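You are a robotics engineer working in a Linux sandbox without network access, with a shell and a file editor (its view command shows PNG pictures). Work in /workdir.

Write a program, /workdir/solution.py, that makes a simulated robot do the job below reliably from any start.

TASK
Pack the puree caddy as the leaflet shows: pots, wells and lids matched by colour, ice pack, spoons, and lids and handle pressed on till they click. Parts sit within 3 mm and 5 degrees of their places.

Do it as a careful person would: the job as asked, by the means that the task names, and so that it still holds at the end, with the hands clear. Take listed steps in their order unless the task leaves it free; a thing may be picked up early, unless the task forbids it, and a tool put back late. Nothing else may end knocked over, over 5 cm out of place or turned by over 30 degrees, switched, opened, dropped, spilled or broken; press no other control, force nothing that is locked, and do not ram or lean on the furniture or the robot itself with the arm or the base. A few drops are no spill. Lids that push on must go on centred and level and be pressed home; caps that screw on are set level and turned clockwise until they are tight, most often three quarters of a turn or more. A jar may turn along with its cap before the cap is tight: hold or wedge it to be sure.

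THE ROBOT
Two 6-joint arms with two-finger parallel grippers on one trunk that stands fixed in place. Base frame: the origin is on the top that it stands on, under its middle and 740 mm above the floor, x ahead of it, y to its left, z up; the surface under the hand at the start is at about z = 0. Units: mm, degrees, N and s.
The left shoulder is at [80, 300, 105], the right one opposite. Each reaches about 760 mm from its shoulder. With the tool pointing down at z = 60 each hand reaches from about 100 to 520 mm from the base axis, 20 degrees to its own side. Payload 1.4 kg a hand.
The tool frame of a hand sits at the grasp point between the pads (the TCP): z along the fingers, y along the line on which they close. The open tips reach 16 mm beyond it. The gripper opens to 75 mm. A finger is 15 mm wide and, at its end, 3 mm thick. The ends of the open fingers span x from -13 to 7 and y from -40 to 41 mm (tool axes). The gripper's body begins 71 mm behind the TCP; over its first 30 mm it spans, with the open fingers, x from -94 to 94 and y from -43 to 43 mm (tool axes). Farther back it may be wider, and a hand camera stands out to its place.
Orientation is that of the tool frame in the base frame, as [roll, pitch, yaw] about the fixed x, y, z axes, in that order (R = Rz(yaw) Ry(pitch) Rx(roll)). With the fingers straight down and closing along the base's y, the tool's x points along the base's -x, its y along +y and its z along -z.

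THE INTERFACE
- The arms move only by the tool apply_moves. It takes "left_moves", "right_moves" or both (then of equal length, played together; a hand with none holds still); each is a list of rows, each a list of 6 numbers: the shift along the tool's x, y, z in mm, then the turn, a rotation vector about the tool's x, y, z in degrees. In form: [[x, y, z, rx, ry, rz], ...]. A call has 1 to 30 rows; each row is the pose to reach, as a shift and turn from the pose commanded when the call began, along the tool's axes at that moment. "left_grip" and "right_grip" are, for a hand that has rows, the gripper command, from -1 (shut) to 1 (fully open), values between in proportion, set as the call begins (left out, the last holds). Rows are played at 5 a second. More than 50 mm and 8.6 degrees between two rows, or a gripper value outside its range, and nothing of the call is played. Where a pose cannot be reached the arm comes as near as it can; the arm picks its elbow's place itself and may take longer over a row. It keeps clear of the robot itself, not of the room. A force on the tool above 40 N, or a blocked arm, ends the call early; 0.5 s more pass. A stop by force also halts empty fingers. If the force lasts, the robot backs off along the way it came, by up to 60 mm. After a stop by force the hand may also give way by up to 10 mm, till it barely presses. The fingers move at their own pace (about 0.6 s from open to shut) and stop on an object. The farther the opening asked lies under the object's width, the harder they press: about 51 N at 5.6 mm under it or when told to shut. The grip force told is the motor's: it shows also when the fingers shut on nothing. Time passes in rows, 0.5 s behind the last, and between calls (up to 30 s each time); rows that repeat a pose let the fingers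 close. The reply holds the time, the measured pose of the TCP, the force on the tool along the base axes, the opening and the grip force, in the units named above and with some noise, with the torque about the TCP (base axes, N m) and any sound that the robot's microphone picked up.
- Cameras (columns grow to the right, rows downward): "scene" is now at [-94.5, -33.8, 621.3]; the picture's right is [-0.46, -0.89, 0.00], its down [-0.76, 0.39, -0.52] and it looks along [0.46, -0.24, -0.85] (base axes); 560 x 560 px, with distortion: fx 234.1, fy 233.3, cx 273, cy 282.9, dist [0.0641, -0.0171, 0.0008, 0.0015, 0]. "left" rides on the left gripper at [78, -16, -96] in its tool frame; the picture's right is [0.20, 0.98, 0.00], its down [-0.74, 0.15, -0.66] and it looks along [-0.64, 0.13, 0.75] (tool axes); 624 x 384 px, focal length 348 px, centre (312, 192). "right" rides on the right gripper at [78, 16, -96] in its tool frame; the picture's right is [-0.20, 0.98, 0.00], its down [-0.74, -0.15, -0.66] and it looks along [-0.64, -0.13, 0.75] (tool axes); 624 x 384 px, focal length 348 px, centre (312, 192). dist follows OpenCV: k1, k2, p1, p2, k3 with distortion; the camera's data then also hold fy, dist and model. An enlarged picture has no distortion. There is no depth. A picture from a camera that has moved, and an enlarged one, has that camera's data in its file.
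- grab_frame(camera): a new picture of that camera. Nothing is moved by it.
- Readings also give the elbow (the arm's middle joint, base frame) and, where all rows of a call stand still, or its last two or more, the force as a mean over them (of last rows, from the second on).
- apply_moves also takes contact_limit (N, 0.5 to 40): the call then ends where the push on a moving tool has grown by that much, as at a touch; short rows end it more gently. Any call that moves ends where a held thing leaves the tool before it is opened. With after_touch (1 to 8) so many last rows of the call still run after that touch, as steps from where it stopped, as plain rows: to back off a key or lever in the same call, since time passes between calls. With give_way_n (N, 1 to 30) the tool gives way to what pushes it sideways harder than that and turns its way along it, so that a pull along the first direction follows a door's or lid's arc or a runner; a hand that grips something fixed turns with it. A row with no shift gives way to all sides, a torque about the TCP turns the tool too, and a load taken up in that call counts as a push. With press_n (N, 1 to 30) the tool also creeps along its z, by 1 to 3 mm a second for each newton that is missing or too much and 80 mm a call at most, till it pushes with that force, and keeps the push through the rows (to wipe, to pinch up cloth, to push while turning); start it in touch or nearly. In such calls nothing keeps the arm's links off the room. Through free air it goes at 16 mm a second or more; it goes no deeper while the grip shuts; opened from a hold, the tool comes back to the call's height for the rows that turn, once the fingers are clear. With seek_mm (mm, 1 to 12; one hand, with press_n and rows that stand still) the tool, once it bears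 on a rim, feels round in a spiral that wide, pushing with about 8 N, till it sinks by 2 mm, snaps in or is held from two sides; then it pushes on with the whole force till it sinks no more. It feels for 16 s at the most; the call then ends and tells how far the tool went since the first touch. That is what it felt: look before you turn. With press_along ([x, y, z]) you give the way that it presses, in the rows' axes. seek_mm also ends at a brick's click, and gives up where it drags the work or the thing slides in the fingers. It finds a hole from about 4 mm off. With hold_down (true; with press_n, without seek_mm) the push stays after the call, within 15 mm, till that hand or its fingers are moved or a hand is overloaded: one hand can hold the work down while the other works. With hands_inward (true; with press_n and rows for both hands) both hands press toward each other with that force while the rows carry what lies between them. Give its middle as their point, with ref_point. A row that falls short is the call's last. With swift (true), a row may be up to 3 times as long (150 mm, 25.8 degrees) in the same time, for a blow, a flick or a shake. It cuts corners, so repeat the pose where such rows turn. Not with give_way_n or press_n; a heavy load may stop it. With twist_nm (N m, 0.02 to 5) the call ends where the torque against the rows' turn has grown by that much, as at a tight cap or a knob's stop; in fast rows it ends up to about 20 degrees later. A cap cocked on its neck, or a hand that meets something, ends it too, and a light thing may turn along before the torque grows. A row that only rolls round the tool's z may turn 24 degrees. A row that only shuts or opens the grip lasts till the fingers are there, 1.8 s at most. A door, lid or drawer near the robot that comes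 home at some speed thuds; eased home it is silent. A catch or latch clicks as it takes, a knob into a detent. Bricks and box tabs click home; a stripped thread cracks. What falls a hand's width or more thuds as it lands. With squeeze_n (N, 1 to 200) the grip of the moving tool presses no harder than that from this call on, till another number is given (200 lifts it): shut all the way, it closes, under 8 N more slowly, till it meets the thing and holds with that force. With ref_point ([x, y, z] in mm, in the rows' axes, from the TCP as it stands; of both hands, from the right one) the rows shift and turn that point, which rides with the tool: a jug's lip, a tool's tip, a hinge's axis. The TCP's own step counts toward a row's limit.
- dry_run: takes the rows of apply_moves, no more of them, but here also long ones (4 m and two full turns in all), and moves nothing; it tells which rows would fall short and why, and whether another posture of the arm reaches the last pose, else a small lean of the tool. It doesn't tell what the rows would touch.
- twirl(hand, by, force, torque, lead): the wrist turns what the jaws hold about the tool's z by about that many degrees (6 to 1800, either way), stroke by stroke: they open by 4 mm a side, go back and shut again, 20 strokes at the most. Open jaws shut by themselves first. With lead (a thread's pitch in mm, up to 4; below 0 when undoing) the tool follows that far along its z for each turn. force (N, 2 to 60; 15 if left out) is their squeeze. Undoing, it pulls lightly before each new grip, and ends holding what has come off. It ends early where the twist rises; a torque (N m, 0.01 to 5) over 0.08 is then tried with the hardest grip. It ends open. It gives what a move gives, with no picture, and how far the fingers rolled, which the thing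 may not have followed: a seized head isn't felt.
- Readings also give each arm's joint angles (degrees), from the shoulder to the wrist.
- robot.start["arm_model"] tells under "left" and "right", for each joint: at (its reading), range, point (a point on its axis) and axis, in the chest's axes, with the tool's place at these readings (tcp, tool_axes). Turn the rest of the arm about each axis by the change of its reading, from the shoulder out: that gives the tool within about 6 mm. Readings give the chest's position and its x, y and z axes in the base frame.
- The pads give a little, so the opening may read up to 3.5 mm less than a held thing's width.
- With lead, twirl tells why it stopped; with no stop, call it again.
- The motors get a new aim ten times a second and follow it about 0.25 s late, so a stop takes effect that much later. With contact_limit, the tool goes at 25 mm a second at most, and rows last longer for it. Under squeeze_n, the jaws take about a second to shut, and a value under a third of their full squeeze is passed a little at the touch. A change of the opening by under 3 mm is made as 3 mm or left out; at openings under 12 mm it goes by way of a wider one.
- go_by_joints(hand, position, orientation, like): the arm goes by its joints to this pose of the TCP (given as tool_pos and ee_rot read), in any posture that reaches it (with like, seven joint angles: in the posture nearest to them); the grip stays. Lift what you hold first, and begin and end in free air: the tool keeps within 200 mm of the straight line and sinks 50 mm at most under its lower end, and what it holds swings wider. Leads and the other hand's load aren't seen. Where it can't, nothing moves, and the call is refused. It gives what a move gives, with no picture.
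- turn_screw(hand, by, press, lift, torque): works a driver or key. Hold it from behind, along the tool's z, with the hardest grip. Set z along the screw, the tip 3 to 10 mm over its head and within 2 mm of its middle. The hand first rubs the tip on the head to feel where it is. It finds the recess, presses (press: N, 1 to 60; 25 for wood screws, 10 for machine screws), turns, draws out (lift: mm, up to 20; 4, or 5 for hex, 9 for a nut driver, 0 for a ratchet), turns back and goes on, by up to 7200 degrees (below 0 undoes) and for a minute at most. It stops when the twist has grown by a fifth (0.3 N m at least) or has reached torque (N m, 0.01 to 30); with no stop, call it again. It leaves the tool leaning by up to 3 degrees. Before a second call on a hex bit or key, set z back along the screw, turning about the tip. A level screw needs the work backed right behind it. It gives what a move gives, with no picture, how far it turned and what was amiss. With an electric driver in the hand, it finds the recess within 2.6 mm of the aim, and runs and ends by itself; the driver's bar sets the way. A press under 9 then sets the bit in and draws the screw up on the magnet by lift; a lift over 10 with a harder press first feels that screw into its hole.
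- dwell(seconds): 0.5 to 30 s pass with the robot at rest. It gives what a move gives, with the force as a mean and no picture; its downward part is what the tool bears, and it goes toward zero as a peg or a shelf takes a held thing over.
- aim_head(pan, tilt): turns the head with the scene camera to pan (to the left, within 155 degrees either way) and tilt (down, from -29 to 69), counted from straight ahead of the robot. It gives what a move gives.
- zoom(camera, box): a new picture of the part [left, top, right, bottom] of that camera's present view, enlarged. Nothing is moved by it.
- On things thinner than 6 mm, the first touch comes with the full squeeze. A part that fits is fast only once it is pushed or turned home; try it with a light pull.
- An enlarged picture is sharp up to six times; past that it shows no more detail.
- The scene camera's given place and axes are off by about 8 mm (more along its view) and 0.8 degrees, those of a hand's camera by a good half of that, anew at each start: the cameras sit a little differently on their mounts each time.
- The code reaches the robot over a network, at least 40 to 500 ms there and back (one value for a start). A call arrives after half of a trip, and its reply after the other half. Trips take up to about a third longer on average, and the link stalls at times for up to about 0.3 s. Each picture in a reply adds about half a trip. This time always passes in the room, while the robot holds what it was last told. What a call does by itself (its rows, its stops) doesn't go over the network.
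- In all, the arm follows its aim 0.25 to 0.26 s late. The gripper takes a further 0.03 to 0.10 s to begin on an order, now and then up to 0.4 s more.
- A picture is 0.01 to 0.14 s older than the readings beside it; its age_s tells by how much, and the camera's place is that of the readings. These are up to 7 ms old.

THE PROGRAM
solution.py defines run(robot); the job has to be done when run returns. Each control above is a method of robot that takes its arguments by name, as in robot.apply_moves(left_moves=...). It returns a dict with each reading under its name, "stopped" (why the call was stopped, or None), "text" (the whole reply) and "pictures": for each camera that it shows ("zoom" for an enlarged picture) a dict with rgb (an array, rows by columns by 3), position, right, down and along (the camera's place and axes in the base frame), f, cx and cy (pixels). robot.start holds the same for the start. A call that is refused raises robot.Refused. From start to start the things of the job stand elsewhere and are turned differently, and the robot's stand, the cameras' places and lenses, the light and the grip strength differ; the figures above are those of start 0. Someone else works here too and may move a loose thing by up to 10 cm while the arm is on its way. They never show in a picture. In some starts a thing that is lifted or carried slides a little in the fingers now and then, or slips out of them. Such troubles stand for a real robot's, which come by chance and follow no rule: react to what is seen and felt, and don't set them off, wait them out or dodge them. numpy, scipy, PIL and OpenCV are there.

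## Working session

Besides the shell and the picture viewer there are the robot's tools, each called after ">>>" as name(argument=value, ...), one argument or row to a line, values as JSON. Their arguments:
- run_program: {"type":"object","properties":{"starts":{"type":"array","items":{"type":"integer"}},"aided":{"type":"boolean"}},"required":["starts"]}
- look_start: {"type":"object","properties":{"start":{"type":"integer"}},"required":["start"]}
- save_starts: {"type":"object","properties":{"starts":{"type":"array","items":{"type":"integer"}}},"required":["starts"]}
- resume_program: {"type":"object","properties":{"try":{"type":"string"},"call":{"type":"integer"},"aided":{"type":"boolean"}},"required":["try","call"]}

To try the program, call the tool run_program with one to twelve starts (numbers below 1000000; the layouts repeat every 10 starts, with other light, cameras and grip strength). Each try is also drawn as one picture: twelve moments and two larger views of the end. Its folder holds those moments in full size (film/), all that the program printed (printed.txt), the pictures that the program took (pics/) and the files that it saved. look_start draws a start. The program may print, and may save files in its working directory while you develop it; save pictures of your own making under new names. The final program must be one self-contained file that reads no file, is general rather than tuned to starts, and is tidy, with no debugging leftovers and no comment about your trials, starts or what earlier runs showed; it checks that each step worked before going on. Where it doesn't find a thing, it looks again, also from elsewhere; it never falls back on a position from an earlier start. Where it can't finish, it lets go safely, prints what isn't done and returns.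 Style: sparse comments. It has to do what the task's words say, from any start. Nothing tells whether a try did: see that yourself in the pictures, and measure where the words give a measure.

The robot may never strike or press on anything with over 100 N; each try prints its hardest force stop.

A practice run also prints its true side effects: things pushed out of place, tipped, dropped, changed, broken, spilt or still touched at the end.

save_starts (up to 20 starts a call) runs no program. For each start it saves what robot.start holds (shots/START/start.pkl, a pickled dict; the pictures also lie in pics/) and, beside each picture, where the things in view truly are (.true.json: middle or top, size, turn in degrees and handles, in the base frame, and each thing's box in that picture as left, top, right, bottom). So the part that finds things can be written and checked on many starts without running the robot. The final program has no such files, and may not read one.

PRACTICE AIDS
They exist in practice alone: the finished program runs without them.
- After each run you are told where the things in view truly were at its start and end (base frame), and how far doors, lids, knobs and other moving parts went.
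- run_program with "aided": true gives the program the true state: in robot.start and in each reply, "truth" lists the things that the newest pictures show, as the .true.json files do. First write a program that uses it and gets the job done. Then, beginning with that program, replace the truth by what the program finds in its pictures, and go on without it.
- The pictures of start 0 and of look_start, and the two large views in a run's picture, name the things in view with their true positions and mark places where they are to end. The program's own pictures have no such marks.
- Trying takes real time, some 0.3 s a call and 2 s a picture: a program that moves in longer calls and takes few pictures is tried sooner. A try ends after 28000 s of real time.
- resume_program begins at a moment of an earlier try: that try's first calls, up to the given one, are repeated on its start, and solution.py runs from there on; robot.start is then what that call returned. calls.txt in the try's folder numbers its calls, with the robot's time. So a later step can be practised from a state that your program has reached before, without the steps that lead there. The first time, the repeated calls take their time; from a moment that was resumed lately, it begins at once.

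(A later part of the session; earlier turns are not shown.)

```bash
cd /workdir; cat src/h_job.py | head -420
```

```text
# ---------------------------------------------------------------- the job

BACK = pose([10, 0, -55])
# Where the hand stands while parts are looked for: position and yaw.
LOOKOUTS = [((240, -500, 150), -20), ((300, -50, 140), 20), ((320, 50, 150), 40), ((290, -410, 160), 20), ((320, -240, 170), 0)]
# Offsets with which a part is offered to its seat, one after the other.
OFFERS = [(0, 0), (0, 0), (1.2, -0.9), (-1.2, 0.9), (0.9, 1.2), (-0.9, -1.2), (2.4, -1.8), (-2.4, 1.8)]


class Job:
    def __init__(self, robot):
        self.robot = robot
        self.arm = Arm(robot)
        self.sight = Sight(robot, self.arm)
        self.plan = Planner(self.arm, self.sight)
        self.free = 0        # the force read with nothing touched
        self.origin = None   # where the carried part may be put back
        self.spots = []      # where pots have stood

    def check(self, stop=None):
        """Raises if the carried part is gone or the last move was stopped."""
        arm, part = self.arm, self.sight.carried
        if stop:
            arm.play([arm.command] * 4)
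        if part is not None and arm.width < part.width - 4.5:
            self.sight.carried = part.pose = None
            raise Trouble(f"the {part.name} slipped out of the fingers")
        if part is not None:
            part.pose = arm.pose @ self.sight.held
        if stop:
            raise Trouble(stop)

    def visit(self, T):
        """Takes the empty hand to a pose if there is room and a way; tells whether it did."""
        if self.arm.kin.margin(T) < 0 or clearance(hand_solids(T, self.arm.width), self.sight.solids() + FURNITURE) < 12:
            return False
        try:
            self.check(self.plan.travel(T))
        except Trouble:
            return False
        return True

    def tour(self):
        """Calibrates by looking at the caddy from many sides; returns how often it showed, or 0 if it has moved."""
        sight, sightings = self.sight, []
        for k, (x, y, z, yaw, lean) in enumerate(TOUR, 1):
            sighting = self.visit(hand_pose(sight.caddy[:3, 3] * [1, 1, 0] + [x, y, z], yaw, lean)) and sight.sighting()
            if sighting:
                sightings.append(sighting)
            if not sighting or k in (1, 3, 6, 10, len(TOUR)):
                before = sight.caddy
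                sight.track_caddy()
                if norm(gap(before, sight.caddy)) > 1.5:
                    return 0
                if sightings:
                    sight.calibrate(sightings)
        return len(sightings)

    def reach_in(self, hand, distance, width):
        """Lines the open fingers up at a distance from a pose, then moves them straight there, feeling for a touch."""
        arm = self.arm
        before, *way = [self.plan.eased(hand @ pose([0, 0, -z]), (0, 0, 12)) for z in [*np.arange(distance, 2, -5), 2, 2]]
        self.check(arm.move(before, width=width))
        if arm.settle(before, tolerance=1.5, tries=15) > 4:
            raise Trouble("the fingers would not line up")
        trail = arm.command @ inv(arm.pose)
        self.check(arm.play([trail @ T for T in way], contact_limit=18))
        arm.settle(hand, tolerance=1)

    def slide_caddy(self, by):
        """Slides the empty caddy away from the robot, by the web between its far wells."""
        arm, sight = self.arm, self.sight
        hold = hand_pose(apply(sight.caddy, [0, 42, 4]), yaw_of(sight.caddy) + 90)
        self.check(self.plan.travel(raised(hold, 45)))
        self.reach_in(hold, 22, 75)
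        arm.grip(0, squeeze_n=25)
        if arm.width > 25:
            arm.settle(pose([by, 0, 0]) @ hold, tolerance=2, tries=int(by / 3))
        arm.grip(70, squeeze_n=200)
        self.back_off()
        sight.track_caddy()

    def prepare(self):
        sight = self.sight
        if not any(sight.find_caddy() for _ in range(3)):
            raise Trouble("the caddy was not found")
        sight.survey(by_hand=False)
        for _ in range(6):
            sightings = self.tour()
            if sightings >= 4 and sight.caddy[0, 3] < 250:
                self.slide_caddy(275 - sight.caddy[0, 3])
            elif sightings >= 8:
                return self.search(sight.parts)
        raise Trouble("the caddy did not show well enough to calibrate on")

    def search(self, parts):
        """Looks from place to place till these parts have shown."""
        here = self.arm.pose[:3, 3]
        for lookout in [None] + sorted(LOOKOUTS, key=lambda lookout: norm(lookout[0] - here)):
            if any(part.pose is None for part in parts) and (not lookout or self.visit(self.plan.eased(hand_pose(*lookout)))):
                self.sight.survey()

    def lifted(self, hand, height):
        """A hand pose with the carried part raised, and tipped about its foot where the arm's reach demands."""
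        return self.plan.eased(raised(hand, height), self.sight.held[:3, 3])

    def lift(self, hand, height):
        """Draws the carried part straight up from where that hand pose holds it."""
        arm = self.arm
        for _ in range(15):
            risen = arm.pose[2, 3] - hand[2, 3]
            if risen > height:
                return
            self.check(arm.steer(self.lifted(hand, risen + 6), self.sight.held[:3, 3], 6))
        raise Trouble(f"the {self.sight.carried.name} is stuck")

    def look_round(self, pot, turns):
        """The hand camera's views of a pot from several sides."""
        over = apply(pot.pose, pot.flank.middle) * [1, 1, 0] + UP * 135
        hands = [self.plan.eased(hand_pose(over, bearing(over - self.arm.kin.base) + turn)) for turn in turns]
        return [self.sight.hand_view() for hand in hands if self.visit(hand)]

    def find_fallen(self, pot):
        """Looks for a pot that lies anyhow: with the head camera, then from close by."""
        sight, pot.votes = self.sight, 0
        for lookout in LOOKOUTS[:3]:
            self.visit(self.plan.eased(hand_pose(*lookout)))
            for view, pot.pose in sight.spot_fallen(pot):
                views = [view] + self.look_round(pot, (-60, 0, 60))
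                pot.pose = sight.measure_fallen(pot, views)
                if pot.pose is not None:
                    sight.check_neighbours(pot, views)
                    return

    def stand_up(self, pot):
        """Sets a fallen pot on its foot or, for want of room, first lays it elsewhere."""
        arm, sight, plan = self.arm, self.sight, self.plan
        try:
            hand, rest = plan.choose_righting(pot, self.spots + list(apply(sight.caddy, [[-88, 0, 0], [88, 0, 0]])))
            self.check(plan.travel(plan.eased(hand @ BACK)))
            self.reach_in(hand, 35, pot.width + 14)
            self.take_hold(pot, rest)
        except Trouble:
            pot.pose = None
            raise
        self.lift(arm.pose, 30)
        self.put_back()

    def locate(self, part):
        """Finds a part that was lost. A pot may have fallen over; every other time, that is looked for first."""
        part.losses += 1
        if part.losses % 2:
            self.search([part])
        if part.pose is None and isinstance(part, Pot):
            self.find_fallen(part)
        self.search([part])
        if part.pose is None:
            raise Trouble(f"the {part.name} was not found")

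    def recover(self, pot):
        """Finds a pot that was lost, stands it up if it lies, and looks for its label from all sides."""
        sight, pot.sunk = self.sight, 0
        for _ in range(4):
            if pot.pose is None:
                self.locate(pot)
            if pot.fallen:
                self.stand_up(pot)
            elif sight.find_again(pot, self.look_round(pot, (-105, 105, 0)) + [sight.scene_view(pot.pose[:3, 3], 200)]):
                return
            else:
                pot.pose = None
        raise Trouble(f"the {pot.name} would not stand")

    def take_hold(self, part, origin):
        arm, sight = self.arm, self.sight
        arm.grip(0, squeeze_n=part.squeeze)
        if abs(arm.width - part.width + 1) > 3.5:
            raise Trouble(f"the fingers did not close on the {part.name}")
        sight.carried, sight.held, self.origin = part, inv(arm.pose) @ part.pose, origin

    def pick(self, part):
        """Takes a part and lifts it; returns the turn it is to have in its seat."""
        arm, sight, plan = self.arm, self.sight, self.plan
        arm.grip(min(75, part.width + 30), squeeze_n=200)
        for _ in range(6):
            if part.pose is None:
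                (self.recover if isinstance(part, Pot) else self.locate)(part)
            side, twist = plan.choose_grasp(part)
            if side is None:
                part.pose = None
                raise Trouble(f"there is no room to take the {part.name}")
            self.check(plan.travel(plan.eased(part.grasp(part.pose, *side) @ BACK)))
            if sight.check_round(part):
                break
        else:
            raise Trouble(f"the {part.name} was not where it had shown")

        def grasp():
            return part.grasp(part.pose, side[0] if part.round else side[0] + wrap(yaw_of(part.pose) - side[0], 180), side[1])

        self.reach_in(grasp(), 23 + part.height - part.grip - part.bite, part.width + 14)
        planned, close = part.pose, [sight.hand_view(part)]
        shown = sight.find(part, close, planned, least=0.4) or filled(close, part.look, planned, sight.screens(part, planned)) > 0.7
        if not shown or norm(gap(planned, part.pose)[:3]) > 5:
            raise Trouble(f"the {part.name} is not between the fingers")
        arm.settle(grasp(), tolerance=0.8)
        self.take_hold(part, part.pose)
        if clearance(part.solids(raised(part.pose, 8)), [(CADDY, sight.caddy)]) < 0.5:
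            part.sunk = part.depth
        if part.sunk:
            self.lift(arm.pose, part.sunk - 2)
        elif isinstance(part, Pot):
            self.spots.append(part.pose[:3, 3])
        self.check(arm.play([raised(arm.command, z) for z in (4, 10, 16, 16)]))
        with contextlib.suppress(Trouble):  # it is measured again over the caddy
            sight.measure_held([sight.hand_view(part), sight.scene_view(apply(part.pose, part.look.middle), 120)])
        return twist

    def seat(self, part, twist):
        T = self.sight.caddy @ part.seat @ upright([0, 0, 0], twist)
        if isinstance(part, Lid):
            T[:2, 3] = apply(part.pot.pose, UP * 50)[:2]
        return T

    def line_up(self, part, twist):
        """Brings the carried part to above its seat; returns the hand's pose with it seated."""
        arm, sight = self.arm, self.sight
        aside = pose([-part.aside, 0, 0])
        for _ in range(5):
            planned = self.seat(part, twist) @ inv(sight.held)
            above = self.lifted(aside @ planned, part.depth + 12)
            self.check(self.plan.travel(above))
            arm.settle(above, sight.held[:3, 3], 1.5)
            self.check()
            sight.measure_held(sight.caddy_views())
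            seated = self.seat(part, twist) @ inv(sight.held)
            if norm(gap(planned, seated)) < 5:
                if part.aside:
                    self.check(arm.move(self.lifted(seated, part.depth + 8)))
                return seated
        raise Trouble(f"the {part.name} would not line up")

    def lower(self, seated, start):
        """Lowers the carried part from a height till it bears; tells whether that is with the hand at seated."""
        arm, foot = self.arm, self.sight.held[:3, 3]
        arm.settle(self.lifted(seated, start), foot)
        self.check()
        self.check(arm.steer(self.lifted(seated, start), foot, -2.5))
        self.free = arm.force[2]
        for _ in range(25):
            height, push = (apply(arm.pose, foot) - apply(seated, foot))[2], arm.force[2] - self.free
            if push > (4 if height < 3 else 13) or height < -5:
                break
            if push < 4:
                self.check(arm.steer(self.lifted(seated, height - 3), foot, -np.clip(height - 1, 2, 4)))
            else:
                self.check(arm.play([raised(arm.command, -1.5)] * 2))
        return abs(height) < 3.5

    def press(self, snaps):
        """Pushes down ever harder till a snap is heard."""
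        arm = self.arm
        for _ in range(22):
            if arm.snaps > snaps or arm.force[2] > 37 or arm.play([raised(arm.command, -1.2)] * 2):
                break
        return arm.snaps > snaps

    def ease_off(self):
        self.arm.play([raised(self.arm.command, max(0, self.arm.force[2] - self.free - 2) / 2.8)] * 2)

    def put(self, part, twist):
        arm = self.arm
        for x, y in OFFERS:
            seated = pose([x, y, 0]) @ self.line_up(part, twist)
            snaps = arm.snaps
            home = self.lower(seated, part.depth + 4) and (not part.clicks or self.press(snaps))
            self.ease_off()
            if home:
                break
            self.lift(seated, part.depth + 6)
        else:
            raise Trouble(f"the {part.name} would not go home")
        self.let_go(part)

    def put_back(self):
        """Sets the carried part down outside its seat."""
        part, hand = self.sight.carried, self.origin @ inv(self.sight.held)
        self.check(self.plan.travel(self.lifted(hand, part.sunk + 15)))
        self.lower(hand, part.sunk + 8)
        self.ease_off()
        self.let_go(part)
        foot = [*part.pose[:2, 3], part.floor(self.origin)]
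        part.pose = upright(foot, yaw_of(part.pose)) if tilt_of(self.origin) < 45 else None

    def let_go(self, part):
        arm = self.arm
        part.pose, self.sight.carried = arm.pose @ self.sight.held, None
        arm.grip(part.width + 12, squeeze_n=200)
        self.back_off()

    def back_off(self):
        start = self.arm.pose
        self.arm.move(start @ pose([0, 0, -28]), self.plan.eased(start @ BACK), speed=80)

    def measure_seated(self, part, twist):
        """How far a part shows off its seat, or None if it does not show there."""
        views, screens = self.sight.caddy_views(), self.sight.solids(part)
        seat, middle = self.seat(part, twist), pose(part.look.middle)
        T, share, _ = fit_outline(views, part.look, seat, [3, 3, 3, 2, 2, 0 if part.round else 2], screens=screens)
        if share < 0.55:
            return None
        miss = gap(seat @ middle, T @ middle)
        part.pose = upright(seat[:3, 3] + miss[:3] * [1, 1, 0], yaw_of(part.pose if part.round else T))
        if isinstance(part, Pot):
            part.read_label(views, screens)
            miss[5] = wrap(yaw_of(part.pose) - yaw_of(seat))
        return miss

    def inspect(self, part, twist):
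        """Makes sure by sight that a part sits in its place; in doubt, looks again from elsewhere."""
        here = self.arm.pose
        part.pose = upright(self.seat(part, twist)[:3, 3], yaw_of(part.pose))
        for shift in (None, (25, 30, 15), (25, -30, 15)):
            if shift:
                self.visit(self.plan.eased(pose(shift) @ here))
            miss = self.measure_seated(part, twist)
            if miss is not None and norm(miss[:3]) < 3 and norm(miss[3:]) < 4:
                return
        if miss is None:
            seat, part.pose = part.pose, None
            self.sight.survey()
            if part.pose is not None and norm(gap(seat, part.pose)[:3]) > 20:
                raise Trouble(f"the {part.name} has left its place")
            part.pose = seat
        elif not part.clicks and part.sunk < part.depth:
            part.sunk = part.depth
            raise Trouble(f"the {part.name} sits askew")
        print(f"The {part.name} went home by feel, but the pictures do not confirm its place.")

    def pack(self, part):
        twist = 0
        for _ in range(7):
            try:
                if self.sight.carried is not None and not part.sunk:
                    self.put_back()
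                if self.sight.carried is None:
                    twist = self.pick(part)
                self.put(part, twist)
                self.inspect(part, twist)
                part.packed = True
                return
            except (Trouble, self.robot.Refused) as trouble:
                print(f"Trying again: {trouble}.")
                if self.sight.carried is None:
                    self.arm.grip(min(75, part.width + 14), squeeze_n=200)
                    self.back_off()
        raise Trouble(f"the {part.name} could not be packed")

    def work(self):
        self.prepare()
        far, near = (part for part in self.sight.parts if isinstance(part, Spoon))
        for part in self.sight.parts:
            if part is far and far.pose is not None and near.pose is not None:
                near.pose, far.pose = sorted((far.pose, near.pose), key=lambda T: norm(T[:3, 3] - self.arm.kin.base))
            self.pack(part)

    def stand_clear(self):
        """Empties the hand, if need be, and takes it away from the work."""
        if self.sight.carried is not None:
            try:
                self.put_back()
            except Trouble:
                if self.sight.carried is not None:
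                    self.arm.play([raised(self.arm.command, -z) for z in range(5, 250, 5)], contact_limit=15)
                    self.let_go(self.sight.carried)
        if self.sight.caddy is not None:
            any(self.visit(self.plan.eased(hand_pose(*lookout))) for lookout in LOOKOUTS)
```

```bash
cd /workdir; cat src/c_vision.py src/d_caddy.py src/e_parts.py
```

```text
# ---------------------------------------------------------------- pictures

# Hue, its spread and the saturation range, as seen against the caddy's deck.
TINTS = {"orange": (29, 8, 0.8, 2), "yellow": (45, 7, 0.62, 2), "green": (88, 24, 0.35, 2), "purple": (280, 40, 0.25, 2),
         "carrot": (29, 8, 0.78, 2), "banana": (44, 7, 0.5, 2), "pea": (74, 13, 0.55, 2), "plum": (326, 25, 0.5, 2),
         "carrot wall": (23, 7, 0.4, 2), "banana wall": (43, 5.5, 0.3, 2), "pea wall": (71, 16, 0.2, 2), "plum wall": (342, 32, 0.05, 2),
         "blue": (208, 35, 0.2, 2), "red": (8, 13, 0.7, 2), "grey": (0, 1e3, -1, 0.3)}


class View:
    """A picture and the pose of its camera."""

    def __init__(self, picture, fix=np.eye(4), mount=np.eye(4)):
        self.rgb = picture["rgb"].astype(np.float32)
        axes = np.array([picture["right"], picture["down"], picture["along"]]).T
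        self.given = pose(picture["position"], Rotation.from_matrix(axes).as_matrix())
        self.T = fix @ self.given @ mount
        self.f, self.centre = picture["f"], np.array([picture["cx"], picture["cy"]])
        self.size = np.array(self.rgb.shape[1::-1])
        self.white, self.screens, self.trust = np.ones(3), [], 1.0

    def scale(self, points):
        """Pixels to the millimetre."""
        return self.f / np.maximum((points - self.T[:3, 3]) @ self.T[:3, 2], 20)

    def project(self, points, T=None):
        T = self.T if T is None else T
        c = (np.asarray(points) - T[:3, 3]) @ T[:3, :3]
        return self.f * c[..., :2] / np.maximum(c[..., 2:], 1.0) + self.centre

    def on_plane(self, pixel, z):
        ray = self.T[:3, :3] @ np.r_[(pixel - self.centre) / self.f, 1]
        return self.T[:3, 3] + ray * (z - self.T[2, 3]) / min(ray[2], -1e-3)

    def slid(self, T, point, z):
        """T moved to the height z along the line of sight to one of its points."""
        ray = apply(T, point) - self.T[:3, 3]
        return pose(ray * (z - T[2, 3]) / min(ray[2], -1)) @ T

    def sample(self, pixels):
        """Colours at a grid of pixels; NaN outside the picture."""
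        uv = (pixels - 0.5).astype(np.float32)
        return cv2.remap(self.rgb, uv[..., 0], uv[..., 1], cv2.INTER_LINEAR, borderValue=(np.nan,) * 3)

    def shows(self, points, screens=()):
        """Which of the points lie in the picture and are not hidden."""
        pixels = self.project(points)
        shown = ((pixels > 4) & (pixels < self.size - 4)).all(1) & ((points - self.T[:3, 3]) @ self.T[:3, 2] > 20)
        eye = self.T[:3, 3]
        screens = [*screens, *self.screens]
        if screens and shown.any():
            rays = (points[shown] - eye) / norm(points[shown] - eye, axis=1, keepdims=True)
            middles = np.array([T[:3] @ solid.middle for solid, T in screens]) - eye
            misses = (middles ** 2).sum(1) - ((middles @ rays.T).max(1).clip(0)) ** 2
            for (solid, T), miss in zip(screens, misses):
                if miss < (solid.radius + 2) ** 2:
                    shown[shown] = ~solid.hides((points[shown] - T[:3, 3]) @ T[:3, :3], (eye - T[:3, 3]) @ T[:3, :3], 1.0)
        return shown

    def colours(self, points, T=None):
        return self.sample(self.project(points, T))

    def likeness(self, colours, tint):
        """How much colours of this picture look like a tint, from 0 to 1."""
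        hue, saturation, value = cv2.split(cv2.cvtColor(np.nan_to_num(colours / self.white).astype(np.float32), cv2.COLOR_RGB2HSV))
        if tint == "dark":
            return np.clip(1.1 - value, 0, 1)
        wanted, spread, low, high = TINTS[tint]
        burnt = (colours[..., 0] > 245) & (hue < 90)  # overexposed red reads too yellow
        hue = np.where(burnt, np.clip(wanted, hue * min(1, 200 / self.white[0]), hue), hue)
        within = np.clip(np.minimum(saturation - low, high - saturation) / 0.3 + 0.5, 0, 1)
        return np.exp(-(wrap(hue - wanted) / spread) ** 2) * within * np.clip(value / 0.06 - 0.5, 0, 1)


class Look:
    """How a thing shows: convex pieces, each with a tint, as their "union", their "overlap" or "each" alone."""

    def __init__(self, pieces, mode="union"):
        self.pieces, self.mode = pieces, mode
        self.middle = np.vstack([vertices for vertices, _ in pieces]).mean(0)

    def outline(self, view, T, spacing=2.0):
        """Per piece: points of the part on the outline, the outward normals in the picture, the tint."""
        eye, rims = apply(inv(T), view.T[:3, 3]), []
        for vertices, _ in self.pieces:
            uv = view.project(apply(T, vertices))
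            corners = vertices[cv2.convexHull(uv.astype(np.float32), returnPoints=False)[:, 0]] - eye
            rims.append((corners, np.cross(np.roll(corners, -1, 0), corners)))
        for k, (corners, planes) in enumerate(rims):
            following = np.roll(corners, -1, 0)
            length = 2 * norm(planes, axis=1) / norm(corners + following, axis=1) + 1e-9
            ends = np.r_[0, np.cumsum(length)]
            s = np.linspace(0, ends[-1], max(int(ends[-1] / spacing), 8), endpoint=False)
            i = np.searchsorted(ends, s, "right") - 1
            points = corners[i] + (following[i] - corners[i]) * ((s - ends[i]) / length[i])[:, None]
            keep = np.ones(len(s), bool)
            for _, other in rims[:k] + rims[k + 1:] if self.mode != "each" else ():
                outside = (points @ other.T / (norm(other, axis=1) + 1e-9)).max(1)
                keep &= outside > 0.5 if self.mode == "union" else outside < 0
            if self.pieces[k][1] and keep.any():
                normals = planes[i][keep] @ T[:3, :3].T @ view.T[:3, :2]
                yield points[keep] + eye, normals / norm(normals, axis=1, keepdims=True), self.pieces[k][1]


def edge_points(view, look, T, reach, screens):
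    """Visible points of the outline, their normals and the pixels where an edge of the right colour shows."""
    found = [np.zeros((0, 8))]
    for points, normals, tint in look.outline(view, T):
        world = apply(T, points)
        pixels = view.project(world)
        keep = view.shows(world, screens)
        if not keep.any():
            continue
        points, normals, pixels = points[keep], normals[keep], pixels[keep]
        step = max(view.scale(world.mean(0)) * 0.2, 0.5)
        half = int(reach * view.scale(world.mean(0)) / step) + 7
        line = pixels[:, None] + normals[:, None] * (np.arange(-half, half + 1) * step)[:, None]
        along = (normals[:, ::-1] * [1, -1])[:, None] * step
        c = np.mean([view.sample(line + k * along) for k in (-3, -1.5, 0, 1.5, 3)], axis=0)
        alike = view.likeness(gaussian_filter1d(c, 1.2, axis=1), tint)
        slope = np.nan_to_num(norm(gaussian_filter1d(c / view.white, 1.3, axis=1, order=1), axis=2))[:, 4:-4]
        drop = np.clip(alike[:, :-8] - alike[:, 8:], 0, 1) + (0.3 * alike[:, :-8] if tint == "grey" else 0)
        score = drop * np.sqrt(slope)
        score[:, 1:-1] *= (slope[:, 1:-1] >= slope[:, :-2]) & (slope[:, 1:-1] > slope[:, 2:])
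        rows, j = np.arange(len(c)), score[:, 1:-1].argmax(1) + 1
        a, b, d = (slope[rows, j + k] for k in (-1, 0, 1))
        offset = (j + 4 - half + 0.5 * (a - d) / np.minimum(a - 2 * b + d, -1e-9)) * step
        offset[(score[rows, j] < 0.015) | (drop[rows, j] < 0.12)] = np.nan
        found.append(np.c_[points, normals, pixels + normals * offset[:, None], view.scale(world[keep])])
    found = np.vstack(found)
    return found[:, :3], found[:, 3:5], found[:, 5:7], found[:, 7]


def fit_outline(views, look, T, spread, frame=None, reach=5.0, screens=()):
    """Moves a part onto its outline in the views, by nudges of the given spread in a frame's axes.

    Returns its pose, the share of the visible outline that was found there, and how long that is.
    """
    frame = pose(T[:3, 3]) if frame is None else frame
    free = np.flatnonzero(spread)
    basis = np.eye(6)[free] * np.array(spread, float)[free, None]
    local, x = inv(frame) @ T, np.zeros(len(free))

    def placed(x):
        return frame @ pose((x @ basis)[:3], rot((x @ basis)[3:])) @ local

    def misses(x):
        P = placed(x)
        return np.concatenate([((v.project(apply(P, points)) - pixels) * normals).sum(1) / scale
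                               for v, (points, normals, pixels, scale) in zip(views, edges)])

    for r in (reach, reach * 0.7, max(reach * 0.4, 1.5), 1.5):
        edges = [edge_points(v, look, placed(x), r, screens) for v in views]
        trust = np.concatenate([np.full(len(e[0]), v.trust) for v, e in zip(views, edges)])
        for soft in (r / 2, r / 3, r / 5, r / 5):
            miss = misses(x)
            J = np.nan_to_num(np.array([misses(x + 1e-3 * e) - miss for e in np.eye(len(x))]).T * 1e3)
            w = np.nan_to_num(trust / (1 + (miss / soft) ** 2) ** 2) / max(soft, 0.5) ** 2
            x = x - np.linalg.solve(J.T * w @ J + np.eye(len(x)), J.T * w @ np.nan_to_num(miss) + x)
    good = abs(misses(x)) < np.where(trust < 1, 1.2, 0.7)
    return placed(x), good.sum() / max(len(good), 1), 2.0 * good.sum()


def match_outline(view, look, guesses, reach, screens=(), count=3):
    """Coarse poses, best first: the guesses slid by up to reach to where the part's colour ends at its outline."""
    alike = view.likeness(cv2.GaussianBlur(view.rgb, (0, 0), 1.5), look.pieces[0][1])
    cell = np.array([[x, y, 0] for x in np.arange(-24, 25, 4.0) for y in np.arange(-24, 25, 4.0)])
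    tiles = 52 * np.arange(-np.ceil(reach / 52 - 0.5), np.ceil(reach / 52 - 0.5) + 1)
    found = []
    for guess, x, y in itertools.product(guesses, tiles, tiles):
        T = pose([x, y, 0]) @ guess
        if np.hypot(x, y) > reach + 36 or not view.shows(apply(T, look.middle) + cell[::12]).any():
            continue
        outline = np.vstack([np.zeros((0, 5))] + [np.c_[points, normals] for points, normals, _ in look.outline(view, T, 6.0)])
        points, normals = apply(T, outline[:, :3]), outline[:, 3:]
        shown = view.shows(points, screens)
        if shown.any():
            out = 3 * normals[shown] @ view.T[:3, :2].T
            uv = view.project(cell[:, None] + np.r_[points[shown] - out, points[shown] + out]).astype(np.float32)
            inner, outer = np.split(cv2.remap(alike, uv[..., 0], uv[..., 1], cv2.INTER_LINEAR), 2, axis=1)
            total = (inner - outer).clip(0, 0.6).sum(1)
            found.append((total.max() / (len(shown) + shown.sum()), pose(cell[total.argmax()]) @ T))
    best = []
    for score, T in sorted(found, key=lambda item: -item[0]):
        if score > 0.02 and len(best) < count and all(norm(gap(T, other)) > 8 for other in best):
            best.append(T)
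    return best


def filled(views, look, T, screens):
    """How much the inside of a part's outline has the part's colour, from 0 to 1."""
    alike = [[0]]
    for view, (vertices, tint) in itertools.product(views, look.pieces):
        points = apply(T, (vertices + vertices.mean(0)) / 2)
        points = points[view.shows(points, screens)]
        if tint and len(points):
            alike += list(view.likeness(view.colours(points[None]), tint))
    return np.concatenate(alike).mean()


def label_votes(view, T, screens):
    """For each degree that a pot may be turned from T: how well its label's ends show, and its lower edge."""
    angles = np.radians(np.arange(360.0) - 90)
    out = np.c_[np.cos(angles), np.sin(angles), 0 * angles]
    heights = np.arange(21, 40, 0.5)
    sights = apply(inv(T), view.T[:3, 3])[:2] - 25 * out[:, :2]
    weight = np.clip(((out[:, :2] * sights).sum(1) / norm(sights, axis=1) - 0.25) / 0.35, 0, 1)
    for z in (20, 40):
        weight *= view.shows(apply(T, 25 * out + UP * z), screens)
    c = np.nan_to_num(view.colours(apply(T, 25 * out + UP * heights[:, None, None])) / view.white)[..., 1:]
    c = np.log(cv2.morphologyEx(cv2.blur(c, (3, 2)), cv2.MORPH_CLOSE, np.ones((7, 15))) + 0.04)
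    label, below = c[14:33].mean(0), c[:6].mean(0)
    steps = np.array([np.roll(x, -3, 0) - np.roll(x, 3, 0) for x in (label, label - below)])
    sure = np.minimum(np.roll(weight, 3), np.roll(weight, -3))
    begins, stops = (np.clip((sign * steps).min(0).max(1), 0, 0.5) * sure for sign in (1, -1))
    edge = np.clip((c[8:19] - c[2:13]).max((0, 2)) - 0.16, -0.1, 0.1) * weight
    return np.array([gaussian_filter1d(np.roll(begins, 49) + np.roll(stops, -49), 1.5, mode="wrap"),
                     np.convolve(np.r_[edge[-49:], edge, edge[:49]], np.ones(99), "valid")])

# ---------------------------------------------------------------- the caddy

DECK = 30.0
WELLS = np.array([[-42, 50, 0], [42, 50, 0], [-42, -50, 0], [42, -50, 0]], float)
RING = 29.5
HUES = {"orange": (1, -0.3, -0.7), "green": (-0.3, 1, -0.7), "purple": (0.3, -1, 0.7), "yellow": (0.6, 0.4, -1)}
BARE = np.array([[[x, y, 0] for x in (-104, -92, -80, 0, 80) for y in (-72, -60, -32, -22, 22, 32, 60, 72)]], float)
# Where the hand looks at the caddy from to calibrate: shift from its middle, height, yaw and lean.
TOUR = [(-80, -130, 130, 50, 0), (-60, -80, 80, 45, -8), (-10, -110, 100, 90, 18), (10, -60, 110, 90, 0),
        (45, -30, 85, 95, -10), (0, -30, 100, 60, 15), (-40, -20, 75, 25, 0), (-80, 0, 145, 0, 0),
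        (-60, 0, 70, 0, -12), (-50, 0, 100, 0, 22), (-30, 40, 85, -40, 0), (45, 40, 90, -85, -10),
        (25, 60, 95, -80, 18), (40, 140, 125, -65, 0), (20, 100, 130, -62, 18), (-40, 110, 120, -45, 15)]


def match_caddy(view, near, reach, turn):
    """Coarse pose of the caddy's deck within reach and turn of a guess."""
    step = 2.0

    def grid(half):
        x, y = np.meshgrid(np.arange(-half[0], half[0] + 1, step), np.arange(-half[1], half[1] + 1, step))
        return np.dstack([x, y, 0 * x])

    g = grid((128, 94))
    template = (abs(g[..., 0]) < 118) & (abs(g[..., 1]) < 85) & ~((abs(g[..., 0]) < 56) & (abs(g[..., 1]) < 11))
    for well in WELLS:
        template &= norm(g - well, axis=2) > RING
    template = cv2.GaussianBlur(template.astype(np.float32), (0, 0), 1)
    area = grid((128 + reach, 94 + reach))
    best = (-1, near)
    for angle in np.arange(-turn, turn + 1, 2.0):
        T = nudge(near, np.r_[0, 0, 0, 0, 0, angle])
        c = view.colours(apply(T, area))
        seen = ~np.isnan(c[..., 0])
        if seen.sum() < 2000:
            continue
        pale = np.minimum(c[..., 0], c[..., 2]) - 0.3 * abs(c[..., 0] - c[..., 1])
        pale = np.where(seen, pale, pale[seen].mean()).astype(np.float32)
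        _, score, _, (i, j) = cv2.minMaxLoc(cv2.matchTemplate(pale, template, cv2.TM_CCOEFF_NORMED))
        if score > best[0]:
            best = (score, T @ pose([i * step - reach, j * step - reach, 0]))
    return best[1]


def deck_colour(view, caddy):
    c = view.colours(apply(caddy, BARE))[0]
    c = c[~np.isnan(c[:, 0])]
    if len(c) < 6:
        return view.white
    white = np.median(c[c[:, 2] >= np.percentile(c[:, 2], 60)], axis=0)
    return np.where(white > 250, 255 + 15 * (white > 250).sum(), white)


def ring_colours(view, caddy):
    """The colour of each well's ring."""
    scores = []
    for well in WELLS:
        c = view.colours(apply(caddy, well + np.array([circle(r) for r in np.arange(24, 35, 0.5)]))) / view.white
        chroma = np.nan_to_num(c - c.mean(2, keepdims=True))
        tint = np.median(chroma[norm(chroma, axis=2).argmax(0), np.arange(48)], axis=0)
        scores.append({name: tint @ hue / norm(hue) / (norm(tint) + 1e-6) for name, hue in HUES.items()})
    return max(itertools.permutations(HUES), key=lambda names: sum(s[n] for s, n in zip(scores, names)))


def caddy_look(colours):
    corners = [turned((12, -DECK), (12, 0)) + [x, y, 0] for x in (-106, 106) for y in (-73, 73)]
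    rings = [(circle(31) + well, colour) for well, colour in zip(WELLS, colours)]
    holes = [(circle(6, -1.5, 24) + [x, y, 0], "dark") for x, y in ((100, 52), (100, -52), (82, 0), (-82, 0))]
    return Look([(np.vstack(corners), "grey")] + rings + holes, "each")


# ---------------------------------------------------------------- the parts

class Part:
    """A loose part. Its frame stands at the middle of its foot, and the fingers close along its y."""

    round = False           # may be held from any side
    clicks = False
    squeeze = 200
    may_tip = 28            # while it is carried
    aside = 0               # how far toward the cameras it hovers off its seat
    twists = ((0, 0),)      # turns it may have in its seat, each with a cost
    leans = range(0, 41, 5)
    turns = (0,)            # turns at which it is looked for
    floors = (0, 9, 14, 30)

    def __init__(self, name, look, bodies, seat):
        self.name, self.look, self.seat = name, look, pose(seat)
        self.bodies = [Solid(vertices) for vertices in bodies]
        self.height = max(vertices[:, 2].max() for vertices in bodies)
        self.pose, self.packed, self.losses = None, False, 0

    def solids(self, T=None):
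        return [(body, self.pose if T is None else T) for body in self.bodies]

    def floor(self, T):
        return min(apply(T, body.vertices)[:, 2].min() for body in self.bodies)

    def grasp(self, T, yaw, lean):
        """The hand's pose that holds the part when it stands at T."""
        hand = hand_pose(apply(T, UP * self.grip), yaw, lean) @ pose([3, 0, -self.bite])
        return raised(hand, max(0, self.floor(T) + 1.5 - apply(hand, [[6, 0, 16], [-12, 0, 16]])[:, 2].min()))


# grip: height of the hold; bite: how far beyond the TCP that lies; depth: how far the part goes into its seat;
# foot, sunk: the height it stands at on its board, and how deep in a holder.

class Pot(Part):
    width, grip, bite, depth, foot, sunk = 50, 41, 5, 24, 14, 0
    round, squeeze = True, 25
    twists = [(turn, abs(turn)) for turn in range(-160, 181, 20)]

    def __init__(self, tint, well):
        puree = Look([(circle(23.8, 43.9), tint), (circle(23, 50), tint)], "overlap")
        super().__init__(f"{tint} pot", puree, [turned((25, 0), (25, 50), count=24)], well - UP * self.depth)
        self.flank = Look([(turned((23.3, 2), (23.3, 44)), f"{tint} wall")])
        self.votes = 0

    @property
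    def fallen(self):
        return tilt_of(self.pose) > 14

    @property
    def may_tip(self):
        return 40 if self.fallen else 10

    def lying(self, middle):
        """Poses round a point that cover the ways in which the pot may have fallen, its two ends not told apart."""
        ways = [(0, 0)] + [(45, toward) for toward in range(0, 360, 30)] + [(90, toward) for toward in range(0, 180, 30)]
        return [tipped(middle, *way) @ pose(-self.flank.middle) for way in ways]

    def mouth(self, view, T, screens):
        """How much the top of the pot at T looks the part: a clear rim round bare puree."""
        rim = next(self.flank.outline(view, T))[0]
        rim = rim[(rim[:, 2] > 43) & view.shows(apply(T, rim + UP * 11), screens)]
        eye = apply(inv(T), view.T[:3, 3]) - UP * self.height
        score = filled([view], self.look, T, screens) * np.clip(eye[2] / norm(eye), 0, 0.5)
        if len(rim):
            c = view.colours(apply(T, [rim + UP * 3, rim + UP * 11])) / view.white + 0.01
            paleness = np.nan_to_num(c.min(2) / c.max(2)).mean(1)
            score += paleness[0] - paleness[1]
        return score

    def read_label(self, views, screens):
        """Turns the pose to where the label has shown so far; returns that turn, or None if it has not shown."""
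        self.votes = ends, edge = 0.8 * self.votes + sum(label_votes(view, self.pose, screens) for view in views)
        best = (edge + 10 * ends).argmax()
        if edge[best] < 2.5 or ends[best] < 0.15:
            return None
        self.pose, self.votes = self.pose @ upright([0, 0, 0], best), np.roll(self.votes, -best, 1)
        return wrap(best)


class Lid(Part):
    width, grip, bite, depth, foot, sunk = 56, 7, 10.5, 7, 9, 0
    round, clicks, squeeze, aside = True, True, 40, 12
    floors = (*Part.floors, 56)
    twists = [(turn, 0) for turn in range(0, 360, 20)]

    def __init__(self, tint, pot):
        look = Look([(turned((28, 0), (28, 10.4), (27.1, 12)), tint)])
        super().__init__(f"{tint} lid", look, [turned((28, 0), (28, 12), count=24)], apply(pot.seat, UP * 43))
        self.pot = pot


class IcePack(Part):
    width, grip, bite, depth, foot, sunk = 19, 50, 3, 24, 4, 10
    turns, floors = range(-18, 19, 6), (4,)
    twists = ((0, 0), (180, 100))

    def __init__(self):
        look = Look([(block((-55, 55), (-9.3, 9.3), (0, 61.5), 4.5), "blue")])
        super().__init__("ice pack", look, [block((-55, 55), (-9.5, 9.5), (0, 62))], -UP * self.depth)


class Spoon(Part):
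    width, grip, bite, depth, foot, sunk = 7, 103, 3, 24, 11, 22
    floors = (11,)
    twists = ((0, 0), (180, 100))

    def __init__(self, name, y):
        ball = turned(*[(np.cos(a), np.sin(a)) for a in np.radians(np.arange(-75, 76, 30))], count=12)
        bowl = ball * [11, 3.5, 15] + UP * 104
        shaft = [turned((5.5, 0), (5.5, 30), count=24), turned((5.5, 28), (6.5, 38), (6.5, 72), (4, 90), count=24)]
        look = Look([(piece, "red") for piece in shaft] + [(bowl, None)])
        super().__init__(name, look, shaft + [bowl], (100, y, -self.depth))


class Handle(Part):
    width, grip, bite, depth, foot, sunk = 18, 106, -12, 20, 13, 20
    turns, floors = range(-12, 13, 4), (13,)
    clicks, leans = True, range(-15, 41, 5)
    twists = ((0, 0), (180, 100))

    def __init__(self):
        bend = [(60 + 22 * np.cos(a), 84 + 22 * np.sin(a)) for a in np.radians([0, 30, 60, 90])]
        line = [(82, 22)] + bend + [(44, 106)]
        half = [rod(a, b, 6) for a, b in zip(line, line[1:])] + [rod((82, 20), (82, 23), 9.3), rod((82, 0), (82, 21), 5)]
        pieces = half + [piece * [-1, 1, 1] for piece in half] + [block((-45, 45), (-9, 9), (98, 114), 2.5)]
        super().__init__("handle", Look([(piece, "grey") for piece in pieces]), pieces, -UP * self.depth)


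class Rack:
    """The block that holds the spoons and the handle; its pose is that of the handle in it."""

    body, pose = Solid(block((-102, 102), (-62, 20), (-13, 20))), None

    def solids(self):
        return [(self.body, self.pose)]


BOARDS = 14  # the highest top that parts are laid out on
PUREES = {"orange": "carrot", "green": "pea", "purple": "plum", "yellow": "banana"}
CADDY = Solid(block((-118, 118), (-85, 85), (-DECK, 0)))
TABLE = Solid(block((-200, 900), (-1000, 600), (-60, 0)))
# Kept clear of: the leaflet's stand, the bin beside the work and the arm's own foot.
FURNITURE = [(Solid(vertices), np.eye(4)) for vertices in (
    np.vstack([block((480, 800), (-530, -50), (0, 1)), block((590, 800), (-530, -50), (0, 280))]),
    block((150, 450), (-900, -625), (0, 100)), turned((48, 0), (48, 165), count=16) + [60, -300, 0])]


def list_parts(colours):
    """The parts in the leaflet's order, for wells of these colours."""
    pots = [Pot(PUREES[colour], well) for colour, well in zip(colours, WELLS)]
    lids = [Lid(colour, pot) for colour, pot in zip(colours, pots)]
    return pots + lids + [IcePack(), Spoon("far spoon", 52), Spoon("near spoon", -52), Handle()]


def level(z):
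    """Everything below a height."""
    return [(TABLE, pose(UP * z))]
```

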